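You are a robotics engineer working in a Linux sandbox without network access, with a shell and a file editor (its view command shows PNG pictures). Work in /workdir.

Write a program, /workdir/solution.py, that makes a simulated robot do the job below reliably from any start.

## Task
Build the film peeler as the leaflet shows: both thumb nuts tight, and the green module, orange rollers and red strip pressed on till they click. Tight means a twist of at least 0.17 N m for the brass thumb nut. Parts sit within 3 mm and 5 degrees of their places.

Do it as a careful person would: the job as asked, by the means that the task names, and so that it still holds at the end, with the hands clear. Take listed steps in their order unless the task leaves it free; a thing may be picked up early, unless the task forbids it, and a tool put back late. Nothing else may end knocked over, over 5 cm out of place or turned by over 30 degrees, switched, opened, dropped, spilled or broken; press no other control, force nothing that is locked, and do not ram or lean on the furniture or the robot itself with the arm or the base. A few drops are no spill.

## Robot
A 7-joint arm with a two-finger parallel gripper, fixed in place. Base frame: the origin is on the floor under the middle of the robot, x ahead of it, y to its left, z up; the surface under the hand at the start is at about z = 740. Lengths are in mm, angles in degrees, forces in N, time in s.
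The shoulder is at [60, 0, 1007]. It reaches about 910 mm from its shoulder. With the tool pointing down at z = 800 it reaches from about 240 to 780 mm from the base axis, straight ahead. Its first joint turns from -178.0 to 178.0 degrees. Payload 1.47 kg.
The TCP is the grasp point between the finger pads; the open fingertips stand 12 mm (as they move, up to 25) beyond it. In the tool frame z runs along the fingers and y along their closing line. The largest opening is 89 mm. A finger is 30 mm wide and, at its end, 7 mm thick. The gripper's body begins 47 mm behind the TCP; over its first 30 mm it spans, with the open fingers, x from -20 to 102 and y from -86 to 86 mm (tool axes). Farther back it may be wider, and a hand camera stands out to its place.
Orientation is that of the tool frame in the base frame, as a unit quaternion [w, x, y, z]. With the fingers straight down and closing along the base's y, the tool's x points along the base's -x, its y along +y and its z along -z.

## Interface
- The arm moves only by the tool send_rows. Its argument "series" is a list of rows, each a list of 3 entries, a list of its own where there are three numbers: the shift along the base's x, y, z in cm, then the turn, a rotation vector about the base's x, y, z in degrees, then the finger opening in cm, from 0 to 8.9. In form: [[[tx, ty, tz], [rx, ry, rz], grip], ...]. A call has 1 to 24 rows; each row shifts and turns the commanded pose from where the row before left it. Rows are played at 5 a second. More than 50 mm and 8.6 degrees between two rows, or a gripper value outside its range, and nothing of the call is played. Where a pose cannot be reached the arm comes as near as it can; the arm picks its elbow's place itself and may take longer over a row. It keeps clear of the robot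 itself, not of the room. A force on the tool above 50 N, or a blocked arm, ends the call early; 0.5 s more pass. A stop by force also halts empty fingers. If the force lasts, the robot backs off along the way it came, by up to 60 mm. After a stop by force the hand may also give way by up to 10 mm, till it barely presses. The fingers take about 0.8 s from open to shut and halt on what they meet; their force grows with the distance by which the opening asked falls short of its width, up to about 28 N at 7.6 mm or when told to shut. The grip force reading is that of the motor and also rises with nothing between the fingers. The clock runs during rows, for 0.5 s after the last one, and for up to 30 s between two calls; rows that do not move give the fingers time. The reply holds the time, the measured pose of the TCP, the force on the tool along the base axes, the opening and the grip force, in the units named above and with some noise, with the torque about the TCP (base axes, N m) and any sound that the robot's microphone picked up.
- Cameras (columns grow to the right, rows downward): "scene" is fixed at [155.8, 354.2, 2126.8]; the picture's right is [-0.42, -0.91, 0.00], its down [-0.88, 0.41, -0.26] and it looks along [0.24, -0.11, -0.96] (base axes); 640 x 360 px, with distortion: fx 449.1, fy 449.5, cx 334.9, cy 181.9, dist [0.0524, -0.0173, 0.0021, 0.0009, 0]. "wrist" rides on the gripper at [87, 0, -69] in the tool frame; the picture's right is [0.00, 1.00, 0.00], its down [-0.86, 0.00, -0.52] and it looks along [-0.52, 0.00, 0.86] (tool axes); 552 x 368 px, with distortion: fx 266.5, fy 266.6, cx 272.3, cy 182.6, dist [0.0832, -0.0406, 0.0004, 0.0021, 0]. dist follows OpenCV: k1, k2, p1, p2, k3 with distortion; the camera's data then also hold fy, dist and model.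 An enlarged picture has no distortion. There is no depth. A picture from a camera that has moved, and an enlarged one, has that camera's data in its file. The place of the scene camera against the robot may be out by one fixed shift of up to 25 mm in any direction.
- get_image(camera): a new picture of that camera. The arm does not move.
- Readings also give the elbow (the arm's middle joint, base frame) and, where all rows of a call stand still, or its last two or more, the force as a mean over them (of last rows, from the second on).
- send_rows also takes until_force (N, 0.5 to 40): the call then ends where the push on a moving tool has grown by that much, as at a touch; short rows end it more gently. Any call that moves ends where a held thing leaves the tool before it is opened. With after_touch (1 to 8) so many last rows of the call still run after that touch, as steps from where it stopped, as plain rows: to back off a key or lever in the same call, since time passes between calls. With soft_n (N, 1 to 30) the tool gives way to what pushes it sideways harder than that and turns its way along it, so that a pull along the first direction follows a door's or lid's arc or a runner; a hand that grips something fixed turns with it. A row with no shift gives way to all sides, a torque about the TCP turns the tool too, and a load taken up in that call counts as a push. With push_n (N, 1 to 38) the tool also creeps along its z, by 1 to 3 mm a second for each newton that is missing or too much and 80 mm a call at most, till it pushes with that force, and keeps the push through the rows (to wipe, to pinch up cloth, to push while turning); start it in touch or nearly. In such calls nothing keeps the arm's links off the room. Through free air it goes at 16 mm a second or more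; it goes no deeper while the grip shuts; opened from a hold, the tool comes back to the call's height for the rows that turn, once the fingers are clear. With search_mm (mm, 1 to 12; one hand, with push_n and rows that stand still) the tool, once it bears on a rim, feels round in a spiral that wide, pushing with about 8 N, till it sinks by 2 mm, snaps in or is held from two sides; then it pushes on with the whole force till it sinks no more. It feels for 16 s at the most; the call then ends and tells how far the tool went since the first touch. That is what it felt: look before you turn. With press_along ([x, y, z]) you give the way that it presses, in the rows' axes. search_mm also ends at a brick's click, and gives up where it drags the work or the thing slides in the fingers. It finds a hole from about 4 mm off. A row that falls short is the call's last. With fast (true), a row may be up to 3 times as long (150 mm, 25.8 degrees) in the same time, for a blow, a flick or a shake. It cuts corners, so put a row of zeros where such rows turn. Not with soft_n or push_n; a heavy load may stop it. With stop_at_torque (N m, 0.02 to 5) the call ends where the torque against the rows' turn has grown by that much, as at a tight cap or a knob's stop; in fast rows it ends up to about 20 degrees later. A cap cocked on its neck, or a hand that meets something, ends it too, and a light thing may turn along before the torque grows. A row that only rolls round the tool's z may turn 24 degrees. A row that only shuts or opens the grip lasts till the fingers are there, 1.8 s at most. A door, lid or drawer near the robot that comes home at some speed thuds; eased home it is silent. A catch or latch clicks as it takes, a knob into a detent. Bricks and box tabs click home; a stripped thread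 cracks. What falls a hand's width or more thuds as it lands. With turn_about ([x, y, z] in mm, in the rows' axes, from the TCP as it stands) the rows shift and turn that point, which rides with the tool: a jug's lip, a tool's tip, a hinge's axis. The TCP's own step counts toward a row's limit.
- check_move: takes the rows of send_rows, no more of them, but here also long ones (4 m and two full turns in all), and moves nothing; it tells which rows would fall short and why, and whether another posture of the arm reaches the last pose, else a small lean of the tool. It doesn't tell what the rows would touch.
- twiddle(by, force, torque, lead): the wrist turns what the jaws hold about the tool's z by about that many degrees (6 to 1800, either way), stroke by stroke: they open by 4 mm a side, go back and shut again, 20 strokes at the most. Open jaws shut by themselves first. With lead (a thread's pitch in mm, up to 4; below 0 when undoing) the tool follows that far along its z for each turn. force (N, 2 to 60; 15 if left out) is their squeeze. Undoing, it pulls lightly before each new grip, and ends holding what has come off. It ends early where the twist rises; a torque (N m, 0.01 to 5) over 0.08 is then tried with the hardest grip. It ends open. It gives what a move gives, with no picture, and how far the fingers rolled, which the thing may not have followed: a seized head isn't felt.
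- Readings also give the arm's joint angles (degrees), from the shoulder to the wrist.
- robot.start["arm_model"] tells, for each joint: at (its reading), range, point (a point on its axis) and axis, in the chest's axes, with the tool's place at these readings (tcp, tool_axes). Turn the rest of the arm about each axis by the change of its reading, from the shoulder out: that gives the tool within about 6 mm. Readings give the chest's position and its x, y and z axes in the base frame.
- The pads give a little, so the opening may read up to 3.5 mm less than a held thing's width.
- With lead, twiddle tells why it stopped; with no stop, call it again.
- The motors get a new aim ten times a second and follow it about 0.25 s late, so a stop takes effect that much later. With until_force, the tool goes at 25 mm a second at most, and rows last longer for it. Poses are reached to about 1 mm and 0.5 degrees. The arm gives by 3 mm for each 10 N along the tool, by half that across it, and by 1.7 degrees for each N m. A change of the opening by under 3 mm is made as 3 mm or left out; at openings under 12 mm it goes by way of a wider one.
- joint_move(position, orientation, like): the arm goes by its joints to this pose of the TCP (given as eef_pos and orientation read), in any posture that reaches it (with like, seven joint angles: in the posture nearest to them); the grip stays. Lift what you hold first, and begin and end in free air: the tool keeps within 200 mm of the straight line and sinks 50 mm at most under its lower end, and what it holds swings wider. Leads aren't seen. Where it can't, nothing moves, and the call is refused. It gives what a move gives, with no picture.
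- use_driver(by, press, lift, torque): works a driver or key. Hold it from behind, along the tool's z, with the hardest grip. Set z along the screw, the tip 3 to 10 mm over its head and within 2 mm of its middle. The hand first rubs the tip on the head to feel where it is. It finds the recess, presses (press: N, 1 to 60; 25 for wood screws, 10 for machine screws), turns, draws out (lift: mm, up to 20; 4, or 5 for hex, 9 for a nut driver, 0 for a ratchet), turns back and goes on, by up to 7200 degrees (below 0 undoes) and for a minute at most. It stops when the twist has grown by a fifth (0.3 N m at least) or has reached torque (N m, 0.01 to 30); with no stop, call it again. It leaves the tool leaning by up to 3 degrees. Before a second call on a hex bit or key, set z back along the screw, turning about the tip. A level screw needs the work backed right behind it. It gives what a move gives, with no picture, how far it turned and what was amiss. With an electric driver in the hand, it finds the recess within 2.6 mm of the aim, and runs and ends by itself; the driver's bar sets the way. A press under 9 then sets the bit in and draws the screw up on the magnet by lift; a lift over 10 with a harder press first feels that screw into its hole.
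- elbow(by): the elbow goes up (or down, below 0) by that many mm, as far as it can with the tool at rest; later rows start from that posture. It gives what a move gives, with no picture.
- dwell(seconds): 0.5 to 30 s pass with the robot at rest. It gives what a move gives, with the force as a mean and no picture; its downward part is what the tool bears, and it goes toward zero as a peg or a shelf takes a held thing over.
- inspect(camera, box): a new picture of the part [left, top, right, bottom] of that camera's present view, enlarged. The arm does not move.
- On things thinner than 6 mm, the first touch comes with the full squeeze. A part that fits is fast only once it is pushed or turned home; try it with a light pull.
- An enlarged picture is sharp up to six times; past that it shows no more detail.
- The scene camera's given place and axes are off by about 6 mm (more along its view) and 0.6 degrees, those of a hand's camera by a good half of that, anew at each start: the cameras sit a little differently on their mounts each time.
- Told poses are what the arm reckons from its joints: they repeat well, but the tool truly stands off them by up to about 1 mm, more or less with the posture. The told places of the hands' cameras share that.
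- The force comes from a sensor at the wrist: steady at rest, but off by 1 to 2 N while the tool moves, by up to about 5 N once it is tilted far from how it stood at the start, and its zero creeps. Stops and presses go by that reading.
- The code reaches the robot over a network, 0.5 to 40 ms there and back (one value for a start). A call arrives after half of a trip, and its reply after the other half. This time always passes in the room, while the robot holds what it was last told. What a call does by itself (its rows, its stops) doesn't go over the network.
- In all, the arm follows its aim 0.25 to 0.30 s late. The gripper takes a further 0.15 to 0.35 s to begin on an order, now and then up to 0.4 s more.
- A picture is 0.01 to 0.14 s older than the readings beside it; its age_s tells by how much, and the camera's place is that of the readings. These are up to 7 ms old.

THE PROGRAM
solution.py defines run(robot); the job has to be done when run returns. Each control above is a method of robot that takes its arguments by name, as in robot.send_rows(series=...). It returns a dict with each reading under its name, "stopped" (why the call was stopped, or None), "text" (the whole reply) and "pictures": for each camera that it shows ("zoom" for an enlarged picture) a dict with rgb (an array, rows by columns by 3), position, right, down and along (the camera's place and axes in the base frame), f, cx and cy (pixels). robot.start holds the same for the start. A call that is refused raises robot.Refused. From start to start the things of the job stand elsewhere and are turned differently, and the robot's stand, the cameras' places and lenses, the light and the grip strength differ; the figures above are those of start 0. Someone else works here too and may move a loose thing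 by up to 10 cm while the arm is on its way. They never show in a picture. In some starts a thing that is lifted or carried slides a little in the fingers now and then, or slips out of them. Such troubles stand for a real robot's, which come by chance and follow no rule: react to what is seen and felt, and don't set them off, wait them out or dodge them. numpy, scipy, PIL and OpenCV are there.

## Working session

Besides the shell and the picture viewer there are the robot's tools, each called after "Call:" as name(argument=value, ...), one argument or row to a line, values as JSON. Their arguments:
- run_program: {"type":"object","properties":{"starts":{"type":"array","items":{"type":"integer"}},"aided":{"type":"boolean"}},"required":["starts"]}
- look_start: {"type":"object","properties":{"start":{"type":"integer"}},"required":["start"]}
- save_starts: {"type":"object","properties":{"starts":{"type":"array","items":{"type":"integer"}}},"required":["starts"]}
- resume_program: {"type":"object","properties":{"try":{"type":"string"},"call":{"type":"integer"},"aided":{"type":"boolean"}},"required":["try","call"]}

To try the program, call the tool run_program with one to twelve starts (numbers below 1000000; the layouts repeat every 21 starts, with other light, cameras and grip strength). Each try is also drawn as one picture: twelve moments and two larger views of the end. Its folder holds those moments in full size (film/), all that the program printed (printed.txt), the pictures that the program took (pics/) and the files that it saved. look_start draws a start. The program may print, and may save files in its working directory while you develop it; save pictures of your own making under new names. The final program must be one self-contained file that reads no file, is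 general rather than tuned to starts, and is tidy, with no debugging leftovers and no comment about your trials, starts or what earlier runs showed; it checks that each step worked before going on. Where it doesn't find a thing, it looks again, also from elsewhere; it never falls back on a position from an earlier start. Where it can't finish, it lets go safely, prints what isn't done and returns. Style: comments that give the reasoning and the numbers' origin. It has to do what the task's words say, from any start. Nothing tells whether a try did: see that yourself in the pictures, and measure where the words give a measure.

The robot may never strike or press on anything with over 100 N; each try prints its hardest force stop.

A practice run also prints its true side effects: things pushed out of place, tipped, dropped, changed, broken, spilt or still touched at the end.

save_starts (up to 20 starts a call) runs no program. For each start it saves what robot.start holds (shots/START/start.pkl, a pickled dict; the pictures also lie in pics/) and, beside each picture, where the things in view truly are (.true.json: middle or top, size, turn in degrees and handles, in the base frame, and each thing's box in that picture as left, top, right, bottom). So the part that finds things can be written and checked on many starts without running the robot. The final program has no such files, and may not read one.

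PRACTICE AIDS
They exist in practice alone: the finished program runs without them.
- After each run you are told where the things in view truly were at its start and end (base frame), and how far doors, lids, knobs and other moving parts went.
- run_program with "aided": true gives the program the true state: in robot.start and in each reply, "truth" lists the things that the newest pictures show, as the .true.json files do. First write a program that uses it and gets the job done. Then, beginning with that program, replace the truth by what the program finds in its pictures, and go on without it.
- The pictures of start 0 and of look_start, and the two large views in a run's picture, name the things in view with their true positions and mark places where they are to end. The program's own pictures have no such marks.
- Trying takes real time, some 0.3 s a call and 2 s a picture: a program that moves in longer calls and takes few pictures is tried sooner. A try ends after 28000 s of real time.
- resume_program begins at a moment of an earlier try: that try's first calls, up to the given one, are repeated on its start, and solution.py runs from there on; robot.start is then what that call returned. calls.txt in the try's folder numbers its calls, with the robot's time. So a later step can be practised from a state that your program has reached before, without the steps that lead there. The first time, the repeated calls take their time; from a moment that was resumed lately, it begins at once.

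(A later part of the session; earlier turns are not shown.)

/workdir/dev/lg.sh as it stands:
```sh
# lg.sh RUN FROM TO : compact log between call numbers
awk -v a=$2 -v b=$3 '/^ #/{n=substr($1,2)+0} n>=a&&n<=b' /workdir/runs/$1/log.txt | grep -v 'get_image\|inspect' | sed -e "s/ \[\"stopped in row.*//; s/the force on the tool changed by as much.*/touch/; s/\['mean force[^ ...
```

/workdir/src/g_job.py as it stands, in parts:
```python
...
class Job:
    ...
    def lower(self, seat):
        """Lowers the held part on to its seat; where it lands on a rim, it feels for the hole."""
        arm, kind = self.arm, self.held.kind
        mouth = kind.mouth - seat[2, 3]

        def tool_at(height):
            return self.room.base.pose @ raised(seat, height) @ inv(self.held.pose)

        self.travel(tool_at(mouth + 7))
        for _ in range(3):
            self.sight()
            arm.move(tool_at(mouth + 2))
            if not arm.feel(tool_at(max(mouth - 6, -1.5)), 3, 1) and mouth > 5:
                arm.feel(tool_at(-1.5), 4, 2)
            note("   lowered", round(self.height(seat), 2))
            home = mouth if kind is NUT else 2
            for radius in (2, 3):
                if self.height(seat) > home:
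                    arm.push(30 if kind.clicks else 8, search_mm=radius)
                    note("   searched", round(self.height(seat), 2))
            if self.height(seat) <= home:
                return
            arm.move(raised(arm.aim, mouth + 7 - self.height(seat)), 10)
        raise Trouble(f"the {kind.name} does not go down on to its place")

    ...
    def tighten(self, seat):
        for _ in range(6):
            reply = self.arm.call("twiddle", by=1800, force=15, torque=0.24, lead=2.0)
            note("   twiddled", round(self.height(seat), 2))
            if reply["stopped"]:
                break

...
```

Call:
run_program(
  starts=[1,2,3,4,5,6],
)

```text
start 1: the program ran to its end; ended at 351 s after 230 calls; force stops 0; side effects: none; picture: runs/012_start1/film.png
truly, at the start (base frame, mm): servo frame middle [686.0, 520.0, 752.0], turned -177.0 degrees; clamp bar middle [368.0, 546.0, 744.0], turned -100.0 degrees; blue servo middle [787.0, -66.0, 757.0], turned -128.0 degrees; black pinch roller middle [653.0, 271.0, 750.0], turned 74.0 degrees; blue servo middle [525.0, -27.0, 757.0], turned -178.0 degrees; black pinch roller middle [585.0, 15.0, 750.0], turned -32.0 degrees; blue servo middle [511.0, -171.0, 757.0], turned 168.0 degrees; black pinch roller middle [633.0, -41.0, 750.0], turned 58.0 degrees; blue servo middle [522.0, -79.0, 757.0], turned -69.0 degrees; black pinch roller middle [299.0, -31.0, 750.0], turned 60.0 degrees; brass thumb nut middle [617.0, 385.0, 747.0], turned 27.0 degrees; brass thumb nut middle [596.0, 616.0, 747.0], turned 59.0 degrees; orange drive roller middle [583.0, -114.0, 750.0], turned -94.0 degrees; orange drive roller middle [398.0, 87.0, 750.0], turned -70.0 degrees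; orange drive roller middle [469.0, -145.0, 750.0], turned 73.0 degrees; orange drive roller middle [660.0, 53.0, 750.0], turned 31.0 degrees
truly, at the end (base frame, mm): servo frame middle [520.0, 220.0, 768.0], turned -90.0 degrees; blue servo middle [787.0, -66.0, 757.0], turned -128.0 degrees; black pinch roller middle [653.0, 271.0, 750.0], turned 74.0 degrees; blue servo middle [520.0, 275.0, 773.0], turned -91.0 degrees; black pinch roller middle [585.0, 15.0, 750.0], turned -32.0 degrees; blue servo middle [615.0, 88.0, 749.0], turned -37.0 degrees; black pinch roller middle [633.0, -41.0, 750.0], turned 58.0 degrees; blue servo middle [521.0, 238.0, 773.0], turned -90.0 degrees; brass thumb nut middle [617.0, 385.0, 747.0], turned 27.0 degrees; orange drive roller middle [583.0, -114.0, 750.0], turned -94.0 degrees; orange drive roller middle [469.0, -145.0, 750.0], turned 73.0 degrees; orange drive roller middle [660.0, 53.0, 750.0], turned 31.0 degrees; red keeper strip middle [374.0, 173.0, 745.0], turned 132.0 degrees; green driver module middle [590.0, 220.0, 765.0], turned -90.0 degrees; peeler base middle [547.0, 220.0, 776.0], turned -90.0 degrees; leaflet middle [864.0, 212.0, 873.0], turned -92.0 degrees
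the arm was stopped: stopped in row 5: the held thing left the tool; the commanded pose is now the measured one
the arm was stopped: stopped in row 17: the held thing left the tool; the commanded pose is now the measured one
no servo that can be gripped is to be seen
not done: no servo that can be gripped is to be seen

start 2: the program ran to its end; ended at 361 s after 210 calls; force stops 0; side effects: none; picture: runs/012_start2/film.png
truly, at the start (base frame, mm): servo frame middle [339.0, 451.0, 752.0], turned -19.0 degrees; clamp bar middle [707.0, 496.0, 744.0], turned -91.0 degrees; blue servo middle [403.0, 302.0, 757.0], turned -85.0 degrees; black pinch roller middle [443.0, 65.0, 750.0], turned 144.0 degrees; blue servo middle [505.0, 20.0, 757.0], turned -117.0 degrees; black pinch roller middle [637.0, -67.0, 750.0], turned 85.0 degrees; blue servo middle [581.0, -112.0, 757.0], turned -68.0 degrees; black pinch roller middle [359.0, -87.0, 750.0], turned 109.0 degrees; blue servo middle [787.0, -35.0, 757.0], turned 128.0 degrees; black pinch roller middle [738.0, -124.0, 750.0], turned -87.0 degrees; brass thumb nut middle [588.0, 589.0, 747.0], turned -8.0 degrees; brass thumb nut middle [587.0, 418.0, 747.0], turned 84.0 degrees; orange drive roller middle [489.0, -127.0, 750.0], turned 26.0 degrees; orange drive roller middle [431.0, -42.0, 750.0], turned 131.0 degrees; orange drive roller middle [442.0, 167.0, 750.0], turned 47.0 degrees; orange drive roller middle [613.0, -185.0, 750.0], turned 4.0 degrees
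truly, at the end (base frame, mm): servo frame middle [520.0, 220.0, 768.0], turned -90.0 degrees; clamp bar middle [707.0, 496.0, 744.0], turned -91.0 degrees; blue servo middle [520.0, 275.0, 773.0], turned -90.0 degrees; black pinch roller middle [443.0, 65.0, 750.0], turned 144.0 degrees; blue servo middle [520.0, 239.0, 773.0], turned -90.0 degrees; black pinch roller middle [637.0, -67.0, 750.0], turned 85.0 degrees; blue servo middle [520.0, 202.0, 773.0], turned -90.0 degrees; black pinch roller middle [359.0, -87.0, 750.0], turned 109.0 degrees; blue servo middle [520.0, 164.0, 773.0], turned -90.0 degrees; black pinch roller middle [738.0, -124.0, 750.0], turned -87.0 degrees; brass thumb nut middle [588.0, 589.0, 747.0], turned -8.0 degrees; brass thumb nut middle [587.0, 418.0, 747.0], turned 84.0 degrees; orange drive roller middle [489.0, -127.0, 750.0], turned 26.0 degrees; orange drive roller middle [431.0, -42.0, 750.0], turned 131.0 degrees; orange drive roller middle [442.0, 167.0, 750.0], turned 47.0 degrees; orange drive roller middle [613.0, -185.0, 750.0], turned 4.0 degrees
no clamp bar that can be gripped is to be seen
not done: no clamp bar that can be gripped is to be seen

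start 3: the program ran to its end; ended at 748 s after 412 calls; force stops 0; side effects: none; picture: runs/012_start3/film.png
truly, at the start (base frame, mm): servo frame middle [492.0, 389.0, 752.0], turned -90.0 degrees; clamp bar middle [657.0, 457.0, 744.0], turned -88.0 degrees; blue servo middle [582.0, 329.0, 757.0], turned -95.0 degrees; black pinch roller middle [714.0, -124.0, 750.0], turned 154.0 degrees; blue servo middle [641.0, -38.0, 757.0], turned -143.0 degrees; black pinch roller middle [694.0, -11.0, 750.0], turned 131.0 degrees; blue servo middle [579.0, -70.0, 757.0], turned 39.0 degrees; black pinch roller middle [630.0, -197.0, 750.0], turned -155.0 degrees; blue servo middle [788.0, -122.0, 757.0], turned 3.0 degrees; black pinch roller middle [482.0, -248.0, 750.0], turned 24.0 degrees; brass thumb nut middle [706.0, 552.0, 747.0], turned -81.0 degrees; brass thumb nut middle [702.0, 493.0, 747.0], turned 165.0 degrees; orange drive roller middle [450.0, 92.0, 750.0], turned 178.0 degrees; orange drive roller middle [513.0, 32.0, 750.0], turned 38.0 degrees; orange drive roller middle [361.0, -39.0, 750.0], turned 39.0 degrees; orange drive roller middle [631.0, -122.0, 750.0], turned -41.0 degrees
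truly, at the end (base frame, mm): servo frame middle [571.0, 170.0, 768.0], turned -90.0 degrees; clamp bar middle [560.0, 170.0, 784.0], turned -90.0 degrees; blue servo middle [570.0, 226.0, 773.0], turned -90.0 degrees; black pinch roller middle [714.0, -124.0, 750.0], turned 154.0 degrees; blue servo middle [571.0, 152.0, 773.0], turned -90.0 degrees; black pinch roller middle [694.0, -11.0, 750.0], turned 131.0 degrees; blue servo middle [571.0, 189.0, 773.0], turned -90.0 degrees; black pinch roller middle [630.0, -197.0, 750.0], turned -155.0 degrees; blue servo middle [571.0, 115.0, 773.0], turned -90.0 degrees; black pinch roller middle [482.0, -248.0, 750.0], turned 24.0 degrees; brass thumb nut middle [662.0, 641.0, 747.0], turned -83.0 degrees; brass thumb nut middle [560.0, 260.0, 795.0], turned -82.0 degrees; orange drive roller middle [513.0, 32.0, 750.0], turned 38.0 degrees; orange drive roller middle [361.0, -39.0, 750.0], turned 39.0 degrees; orange drive roller middle [631.0, -122.0, 750.0], turned -41.0 degrees; red keeper strip middle [710.0, 175.0, 745.0], turned -91.0 degrees
the fingers shut to 0.0 mm on the thumb nut
the fingers shut to 0.0 mm on the thumb nut
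the fingers shut to 0.0 mm on the thumb nut
the fingers shut to 0.0 mm on the thumb nut
not done: the fingers shut to 0.0 mm on the thumb nut

start 4: the program ran to its end; ended at 289 s after 207 calls; force stops 0; side effects: none; picture: runs/012_start4/film.png
truly, at the start (base frame, mm): servo frame middle [507.0, 416.0, 752.0], turned 82.0 degrees; clamp bar middle [772.0, 468.0, 744.0], turned -25.0 degrees; blue servo middle [583.0, -178.0, 757.0], turned -109.0 degrees; black pinch roller middle [428.0, -161.0, 750.0], turned 94.0 degrees; blue servo middle [607.0, 10.0, 757.0], turned -78.0 degrees; black pinch roller middle [776.0, -187.0, 750.0], turned 16.0 degrees; blue servo middle [469.0, 7.0, 757.0], turned 179.0 degrees; black pinch roller middle [479.0, 104.0, 750.0], turned 173.0 degrees; blue servo middle [698.0, -123.0, 757.0], turned -149.0 degrees; black pinch roller middle [691.0, -181.0, 750.0], turned 28.0 degrees; brass thumb nut middle [622.0, 576.0, 747.0], turned 80.0 degrees; brass thumb nut middle [470.0, 209.0, 747.0], turned 109.0 degrees; orange drive roller middle [698.0, 16.0, 750.0], turned 159.0 degrees; orange drive roller middle [581.0, -103.0, 750.0], turned -101.0 degrees; orange drive roller middle [886.0, -86.0, 750.0], turned 180.0 degrees; orange drive roller middle [769.0, -80.0, 750.0], turned -163.0 degrees
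truly, at the end (base frame, mm): servo frame middle [570.0, 170.0, 768.0], turned -90.0 degrees; clamp bar middle [772.0, 468.0, 744.0], turned -25.0 degrees; blue servo middle [570.0, 115.0, 773.0], turned -91.0 degrees; black pinch roller middle [428.0, -161.0, 750.0], turned 94.0 degrees; blue servo middle [570.0, 226.0, 773.0], turned -90.0 degrees; black pinch roller middle [776.0, -187.0, 750.0], turned 16.0 degrees; blue servo middle [570.0, 189.0, 773.0], turned -90.0 degrees; black pinch roller middle [479.0, 104.0, 750.0], turned 173.0 degrees; blue servo middle [571.0, 152.0, 773.0], turned -90.0 degrees; black pinch roller middle [691.0, -181.0, 750.0], turned 28.0 degrees; brass thumb nut middle [622.0, 576.0, 747.0], turned 80.0 degrees; brass thumb nut middle [470.0, 209.0, 747.0], turned 109.0 degrees; orange drive roller middle [698.0, 16.0, 750.0], turned 159.0 degrees; orange drive roller middle [581.0, -103.0, 750.0], turned -101.0 degrees; orange drive roller middle [886.0, -86.0, 750.0], turned 180.0 degrees; orange drive roller middle [769.0, -80.0, 750.0], turned -163.0 degrees
no clamp bar that can be gripped is to be seen
not done: no clamp bar that can be gripped is to be seen

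start 5: the program ran to its end; ended at 1083 s after 493 calls; force stops 0; side effects: none; picture: runs/012_start5/film.png
truly, at the start (base frame, mm): servo frame middle [391.0, 352.0, 752.0], turned -9.0 degrees; clamp bar middle [541.0, 460.0, 744.0], turned -8.0 degrees; blue servo middle [702.0, -38.0, 757.0], turned 34.0 degrees; black pinch roller middle [621.0, -90.0, 750.0], turned -68.0 degrees; blue servo middle [581.0, -4.0, 757.0], turned 18.0 degrees; black pinch roller middle [417.0, -132.0, 750.0], turned 85.0 degrees; blue servo middle [639.0, -150.0, 757.0], turned -158.0 degrees; black pinch roller middle [663.0, 37.0, 750.0], turned -33.0 degrees; blue servo middle [731.0, -175.0, 757.0], turned -81.0 degrees; black pinch roller middle [582.0, -171.0, 750.0], turned -70.0 degrees; brass thumb nut middle [654.0, 378.0, 747.0], turned -179.0 degrees; brass thumb nut middle [762.0, 430.0, 747.0], turned -41.0 degrees; orange drive roller middle [445.0, 97.0, 750.0], turned -41.0 degrees; orange drive roller middle [697.0, 116.0, 750.0], turned -73.0 degrees; orange drive roller middle [355.0, 10.0, 750.0], turned -139.0 degrees; orange drive roller middle [467.0, -184.0, 750.0], turned 51.0 degrees
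truly, at the end (base frame, mm): servo frame middle [520.0, 170.0, 768.0], turned -90.0 degrees; clamp bar middle [509.0, 171.0, 784.0], turned -90.0 degrees; blue servo middle [521.0, 189.0, 773.0], turned -90.0 degrees; black pinch roller middle [553.0, 189.0, 795.0], turned -60.0 degrees; blue servo middle [520.0, 226.0, 773.0], turned -90.0 degrees; black pinch roller middle [552.0, 152.0, 795.0], turned 110.0 degrees; blue servo middle [520.0, 152.0, 773.0], turned -89.0 degrees; black pinch roller middle [553.0, 226.0, 795.0], turned 0.0 degrees; blue servo middle [520.0, 116.0, 773.0], turned -90.0 degrees; black pinch roller middle [552.0, 115.0, 795.0], turned -64.0 degrees; brass thumb nut middle [510.0, 261.0, 795.0], turned 85.0 degrees; brass thumb nut middle [509.0, 81.0, 795.0], turned -100.0 degrees; orange drive roller middle [528.0, 226.0, 795.0], turned -49.0 degrees; orange drive roller middle [529.0, 189.0, 795.0], turned 115.0 degrees; orange drive roller middle [528.0, 152.0, 795.0], turned -145.0 degrees; orange drive roller middle [528.0, 116.0, 795.0], turned 47.0 degrees

start 6: the program ran to its end; ended at 935 s after 487 calls; force stops 0; side effects: none; picture: runs/012_start6/film.png
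truly, at the start (base frame, mm): servo frame middle [515.0, 527.0, 752.0], turned -88.0 degrees; clamp bar middle [591.0, 659.0, 744.0], turned 89.0 degrees; blue servo middle [415.0, 3.0, 757.0], turned -111.0 degrees; black pinch roller middle [535.0, -117.0, 750.0], turned -50.0 degrees; blue servo middle [399.0, 204.0, 757.0], turned 167.0 degrees; black pinch roller middle [580.0, 16.0, 750.0], turned -110.0 degrees; blue servo middle [394.0, 119.0, 757.0], turned 64.0 degrees; black pinch roller middle [689.0, -55.0, 750.0], turned 96.0 degrees; blue servo middle [636.0, 107.0, 757.0], turned -111.0 degrees; black pinch roller middle [481.0, 19.0, 750.0], turned 164.0 degrees; brass thumb nut middle [366.0, 499.0, 747.0], turned 76.0 degrees; brass thumb nut middle [323.0, 444.0, 747.0], turned 101.0 degrees; orange drive roller middle [470.0, 93.0, 750.0], turned -50.0 degrees; orange drive roller middle [521.0, 120.0, 750.0], turned -172.0 degrees; orange drive roller middle [621.0, -42.0, 750.0], turned -93.0 degrees; orange drive roller middle [758.0, -110.0, 750.0], turned 129.0 degrees
truly, at the end (base frame, mm): servo frame middle [519.0, 270.0, 768.0], turned -89.0 degrees; clamp bar middle [508.0, 270.0, 784.0], turned 91.0 degrees; blue servo middle [520.0, 215.0, 773.0], turned -90.0 degrees; black pinch roller middle [551.0, 215.0, 795.0], turned -32.0 degrees; blue servo middle [518.0, 252.0, 773.0], turned -89.0 degrees; black pinch roller middle [550.0, 325.0, 795.0], turned -112.0 degrees; blue servo middle [519.0, 288.0, 773.0], turned -89.0 degrees; black pinch roller middle [551.0, 252.0, 795.0], turned 98.0 degrees; blue servo middle [518.0, 325.0, 773.0], turned -89.0 degrees; black pinch roller middle [550.0, 288.0, 795.0], turned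 163.0 degrees; brass thumb nut middle [507.0, 360.0, 795.0], turned -37.0 degrees; brass thumb nut middle [552.0, 185.0, 766.0], turned 23.0 degrees; orange drive roller middle [527.0, 289.0, 795.0], turned -66.0 degrees; orange drive roller middle [526.0, 325.0, 795.0], turned 144.0 degrees; orange drive roller middle [526.0, 252.0, 795.0], turned -82.0 degrees; orange drive roller middle [758.0, -110.0, 750.0], turned 129.0 degrees
the arm was stopped: stopped in row 3: the held thing left the tool; the commanded pose is now the measured one
the fingers shut to 0.0 mm on the thumb nut
no orange roller that can be gripped is to be seen
not done: no orange roller that can be gripped is to be seen
```

```bash
cd /workdir; for s in 1 2 3 4 5 6; do L=runs/012_start$s/log.txt; echo "== $s $(tail -1 $L) $(stat -c %y $L | cut -c12-19)"; grep '^calibrate\|^FEEL\|^feel' $L | sed 's/array//g' | tr '\n' ' ' | cut -c1-250; echo; grep '^N\|^P\|^INSERT' $L | sed -e 's/INSERT (.//; s/., array.*//; s/^N *//; s/lowered/L/; s/searched/S/; s/home/H/; s/twiddled/T/' | cut -c1-50 | tr '\n' ' '; echo; done; sh dev/lg.sh 012_start1 170 215 200 | grep -v '^  fit' | tail -42
```

```text
== 1 real 434 cpu 44 13:50:53
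FEEL_PLATE (([545.35, 220.85, 756.71,   0.09,   0.07, -90.38]),) feel_plate -> 755.6012222326644 calibrate -> (([ 1.01,  0.75,  1.4 ,  0.31, -0.74,  0.55]), ([545.4 , 220.85, 755.63,   0.08,   0.11, -90.32]), np.float64(0.12)) 

green module L 7.06 S -0.54 H -0.54 frame P the arm was stopped: stopped in row 5: the held  frame L -0.01 H -0.01 servo L 10.35 S -0.24 H -0.24 servo L 9.85 S -0.64 H -0.64 servo P the arm was stopped: stopped in row 17: the held P no servo that can be gripped is to be seen P not done: no servo that can be gripped is to be  
== 2 real 568 cpu 31 13:52:49
FEEL_PLATE (([547.77, 220.4 , 755.3 ,   0.08,  -0.07, -89.81]),) feel_plate -> 756.6946079372187 calibrate -> (([-1.75,  2.61, -3.05,  0.24,  0.26, -0.25]), ([547.7 , 220.4 , 756.66,   0.11,  -0.1 , -89.76]), np.float64(0.13)) 

green module L 7.41 S -0.3 H -0.3 frame L 0.04 H 0.04 servo L 0.15 H 0.15 servo L 12.72 S 2.24 S 2.04 slid [-1.85 -6.04 -6.06] L -2.38 H -2.38 servo L 9.98 S -0.02 H -0.02 servo L 9.7 S -0.4 H -0.4 P no clamp bar that can be gripped is to be seen P not done: no clamp bar that can be gripped is to 
== 3 real 1119 cpu 69 14:01:58
FEEL_PLATE (([597.98, 168.37, 757.53,   0.03,  -0.24, -90.61]),) feel_plate -> 758.3811195091239 calibrate -> (([ 3.66, -0.29,  0.41, -0.08, -0.07,  0.76]), ([597.94, 168.37, 758.36,   0.04,  -0.27, -90.65]), np.float64(0.25)) 

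green module L 6.76 S -0.05 H -0.05 frame L -0.02 H -0.02 servo L -0.39 H -0.39 servo L -0.07 H -0.07 servo L -0.46 H -0.46 servo L -0.42 H -0.42 clamp bar L -0.1 H -0.1 thumb nut L 10.06 T 5.86 T 3.17 T 1.77 H 1.77 P the fingers shut to 0.0 mm on the thumb nut P the fingers shut to 0.0 mm on the thumb nut P the fingers shut to 0.0 mm on the thumb nut P the fingers shut to 0.0 mm on the thumb nut P not done: the fingers shut to 0.0 mm on the thum 
== 4 real 364 cpu 33 13:49:41
FEEL_PLATE (([597.39, 169.77, 755.12,  -0.04,   0.03, -90.03]),) feel_plate -> 757.090188877681 calibrate -> (([-2.56,  2.44,  0.69, -0.19,  0.19, -0.11]), ([597.28, 169.77, 757.04,  -0.  ,  -0.01, -89.92]), np.float64(0.01)) 

green module L 7.5 S -0.7 H -0.7 frame L 0.17 H 0.17 servo L 0.36 H 0.36 servo L 0.79 H 0.79 servo L 0.06 H 0.06 servo L -0.13 H -0.13 P no clamp bar that can be gripped is to be seen P not done: no clamp bar that can be gripped is to 
== 5 real 1969 cpu 43 14:16:08
FEEL_PLATE (([547.5 , 171.09, 756.11,   0.07,  -0.03, -90.25]),) feel_plate -> 757.6142059110246 calibrate -> (([-1.17, -1.1 ,  1.21, -0.13,  0.04,  0.54]), ([547.42, 171.08, 757.58,   0.07,  -0.08, -90.39]), np.float64(0.1)) 

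green module L 6.62 S -0.18 H -0.18 frame L 0.26 H 0.26 servo L 0.04 H 0.04 servo L -0.33 H -0.33 servo L 0.06 H 0.06 servo L 0.19 H 0.19 clamp bar L 19.46 S -0.24 H -0.24 thumb nut L 4.97 T 2.37 T -1.13 T -1.84 H -1.84 thumb nut L 5.62 T 2.82 T 1.42 T 0.62 H 0.62 pinch roller L 25.79 S -0.01 H -0.01 pinch roller slid [0.15 0.16 1.02] L 26.67 S 0.62 H 0.62 pinch roller L 0.29 H 0.29 pinch roller slid [0.41 0.   1.06] L 27.27 S 1.2 H 1.2 orange roller L 12.19 S 1.31 H 0.32 orange roller L 0.96 H -0.14 orange roller L 4.13 S 1.27 H -0.13 orange roller L 3.91 S 1.33 H 0.14 red strip L 4.07 S 0.48 H -0.63 
== 6 real 1550 cpu 44 14:09:09
FEEL_PLATE (([547.46, 270.48, 755.37,  -0.02,  -0.01, -89.72]),) feel_plate -> 756.7094953948385 calibrate -> (([ 1.14,  2.09, -2.24, -0.2 , -0.14, -0.29]), ([547.38, 270.48, 756.68,  -0.  ,  -0.05, -89.72]), np.float64(0.04)) 

green module L 7.93 S 0.23 H 0.23 frame slid [ 2.47  2.38 -2.13] L 45.05 S 5.05 S 4.71 slid [-2.09 -2.16 -3.72] L 0.26 H 0.26 servo L 0.07 H 0.07 servo L 10.74 S 0.34 H 0.34 servo L 10.48 S 0.68 H 0.68 servo L 9.92 S -0.28 H -0.28 clamp bar L 0.63 H 0.63 thumb nut P the arm was stopped: stopped in row 3: the held  P the fingers shut to 0.0 mm on the thumb nut thumb nut L 5.58 T 4.08 T 2.78 T 2.59 H 2.59 thumb nut slid [ 0.39  1.16 -2.66] L 9.47 T 6.2 H 6.2 pinch roller slid [ 0.32 -0.43  2.47] L 27.46 S 1.66 H 1.66 pinch roller L 26.84 S 0.23 H 0.23 pinch roller L 27.35 S -0.06 H -0.06 pinch roller L 25.38 S 0.18 H 0.18 orange roller L 0.8 H -0.5 orange roller L 1.27 H -0.01 orange roller L 4.07 S 1.2 H 0.23 P no orange roller that can be gripped is to be se P not done: no orange roller that can be gripped i 
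 #170 send2 t252  [544.4, 219.9, 853.5] F [-0.1, -0.1, 0.2] g 28.1 j [35, 20, -11, 111, 5, 50, 21]  
 #171 send23 t258  [545.5, 219.8, 855.8] F [0.2, -0.5, 0.6] g 28.1 j [55, 62, -32, 58, -11, 105, 132]  
 #172 send11 t260  [529.8, -79.5, 828.6] F [0.1, -0.4, 0.6] g 28.1 j [51, 40, -45, 112, -26, 63, 128]  
 #173 send1 t261  [529.8, -79.1, 828.7] F [0.2, -0.4, 0.6] g 28.1 j [51, 40, -45, 112, -26, 63, 128]  
TAKE servo(510,-169,740 y167 l0 s0.87) w17.75 at(0.0, 0.0) tilt55 roll-84
 #176 send3 t263  [518.0, -134.9, 788.9] F [0.1, -0.3, 0.5] g 28.1 j [46, 44, -46, 117, -28, 53, 128]  
 #177 send8 t265 {uf: 3} [512.2, -158.9, 772.6] F [0.2, -0.3, 0.8] g 28.1 j [44, 46, -46, 118, -29, 48, 129]  
 #178 send2 t267  [512.2, -158.9, 772.6] F [0.2, -0.4, 0.8] g 18.1 j [44, 46, -46, 118, -29, 48, 129]  
SET_DOWN ['servo(650,-110,740 y-101 l0 s1.00)']
 #179 send3 t268  [512.4, -158.7, 822.7] F [0.2, -0.5, 0.2] g 18.1 j [47, 39, -50, 120, -31, 53, 126]  
 #180 send19 t272  [640.0, -107.8, 823.3] F [0.1, 0.1, -0.1] g 18.1 j [-23, 24, 12, 120, -175, 19, 171]  
 #181 send3 t274  [639.7, -107.8, 780.5] F [0.1, 0.2, 0.2] g 18.1 j [-30, 30, 18, 120, -174, 25, 165]  
 #182 send10 t276 {uf: 2} [639.7, -108.2, 772.4] F [0.2, 0.3, 0.7] g 18.1 j [-44, 35, 32, 121, -169, 27, 152] STOP row 10: touch 
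 #183 send2 t278  [639.8, -108.2, 772.4] F [0.1, 0.3, 0.4] g 31.8 j [-44, 35, 32, 121, -169, 27, 152]  
 #184 send4 t279  [603.2, -101.1, 798.1] F [0.2, 0.2, 0.2] g 31.8 j [-58, 30, 45, 130, -167, 28, 147]  
choose -> servo(650,-110,740 y-101 l0 s1.00) w17.75 at(0.0, 0.0) tilt0 roll0
 #185 send1 t280  [603.2, -101.4, 816.3] F [0.1, 0.2, 0.2] g 24.8 j [-62, 29, 49, 130, -164, 26, 144]  
 #186 send11 t284  [650.1, -110.0, 878.1] F [-0.4, -0.3, 0.2] g 24.8 j [-53, 46, 59, 89, -41, 70, 24]  
 #187 send1 t284  [650.0, -109.7, 878.0] F [-0.2, -0.1, 0.4] g 24.8 j [-53, 46, 59, 89, -41, 70, 24]  
TAKE servo(649,-110,740 y-101 l0 s0.84) w17.75 at(0.0, 0.0) tilt0 roll0
 #190 send3 t286  [648.3, -110.9, 808.3] F [-0.2, -0.1, 0.4] g 24.8 j [-52, 51, 55, 92, -46, 62, 27]  
 #191 send8 t289 {uf: 3} [648.3, -110.3, 777.6] F [-0.2, -0.1, 0.6] g 24.8 j [-51, 53, 53, 92, -48, 59, 28]  
 #192 send2 t290  [648.1, -110.6, 777.7] F [-0.1, -0.5, 0.6] g 18.1 j [-51, 53, 53, 93, -48, 59, 28]  
INSERT ('servo', array([ 18.35, -26.9 ,   0.  ]))
 #193 send5 t292  [648.6, -110.2, 868.1] F [-0.3, -0.1, 0.1] g 18.1 j [-54, 46, 59, 90, -42, 68, 24]  
 #194 send19 t295  [524.2, 184.6, 868.0] F [-0.4, 0.1, 0.4] g 0.0 j [-43, 34, 72, 117, -39, 58, 50] STOP row 17: the held thing left the tool 
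P the arm was stopped: stopped in row 17: the held thing left the tool; the commanded pose is now the measured one
RECOVER 
 #196 send2 t297  [523.8, 184.5, 867.9] F [-0.3, -0.5, 0.4] g 5.9 j [-43, 34, 72, 117, -39, 58, 50]  
 #197 send4 t298  [524.8, 184.7, 913.3] F [-0.1, -0.2, 0.4] g 5.9 j [-46, 30, 78, 114, -34, 63, 47]  
 #198 send3 t299  [524.6, 184.1, 951.9] F [-0.2, -0.2, 0.2] g 88.8 j [-50, 28, 83, 111, -31, 68, 45]  
 #199 send7 t301  [477.8, 166.6, 971.0] F [-0.2, -0.2, 0.3] g 88.8 j [-92, 40, 120, 141, -54, 46, 39]  
 #201 send5 t304  [478.3, 166.8, 1046.9] F [-0.2, -0.1, 0.3] g 88.8 j [-92, 43, 128, 132, -48, 59, 35]  
 #202 send10 t306  [642.1, 361.6, 1044.7] F [-0.4, 0.0, 0.3] g 88.8 j [-20, 35, 67, 92, -49, 44, 28]  
 #204 send8 t309  [609.4, 578.2, 1043.9] F [-0.6, 0.0, 0.8] g 88.8 j [21, 55, 56, 53, -55, 54, 20]  
 #206 send8 t312  [413.9, 519.5, 1058.5] F [-0.5, 0.0, 0.6] g 88.8 j [2, 35, 75, 86, -41, 68, 23]  
 #208 send11 t316  [399.5, 235.2, 1058.1] F [-0.4, 0.0, 0.5] g 88.8 j [-77, 49, 131, 130, -45, 72, 35]  
 #210 send10 t320  [388.6, -25.9, 1058.7] F [-0.1, 0.0, 0.4] g 88.8 j [-113, 70, 141, 140, -50, 90, 46]  
 #212 send8 t323  [599.8, -56.6, 1043.5] F [-0.2, 0.1, 0.3] g 88.8 j [-94, 59, 112, 124, -79, 63, 48]  
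 #214 send8 t327  [636.7, 151.9, 1044.2] F [-0.2, 0.0, 0.4] g 88.8 j [-62, 53, 102, 111, -74, 60, 44]  
survey -> ['bar(366,546,740 y80 l0 s0.85)', 'frame(513,186,740 y-90 l0 s0.54)', 'roller(398,88,740 y85 l0 s0.90)', 'roller(469,-142,740 y37 l0 s0.90)', 'roller(582,-112,740 y84 l0 s0.85)', 'roller(659
```

```bash
cd /workdir; ls; ls dev src runs | head -100; wc -l src/*.py
```

```text
__pycache__
dev
pics
runs
shots
solution.py
src
start0
dev:
E0.npy
cls.py
col.py
dims.py
fit_base.py
fit_base2.py
fit_base3.py
fit_parts.py
fit_parts2.py
lg.sh
lib0.py
lib1.py
mk.sh
sheet.py
stats.py
stats2.py
t_detect.py
vis0.py
z_debug.py

runs:
002_start1
003_start0
004_start0
005_start0
006_start0
007_start0
008_start0
008_start10
008_start11
008_start12
008_start16
008_start17
008_start3
008_start4
009_start1
010_start0
011_start0
012_start1
012_start2
012_start3
012_start4
012_start5
012_start6

src:
a_geom.py
b_parts.py
c_hand.py
d_vision.py
e_arm.py
f_room.py
g_job.py
  211 src/a_geom.py
  174 src/b_parts.py
   51 src/c_hand.py
  310 src/d_vision.py
  154 src/e_arm.py
  174 src/f_room.py
  356 src/g_job.py
 1430 total
```

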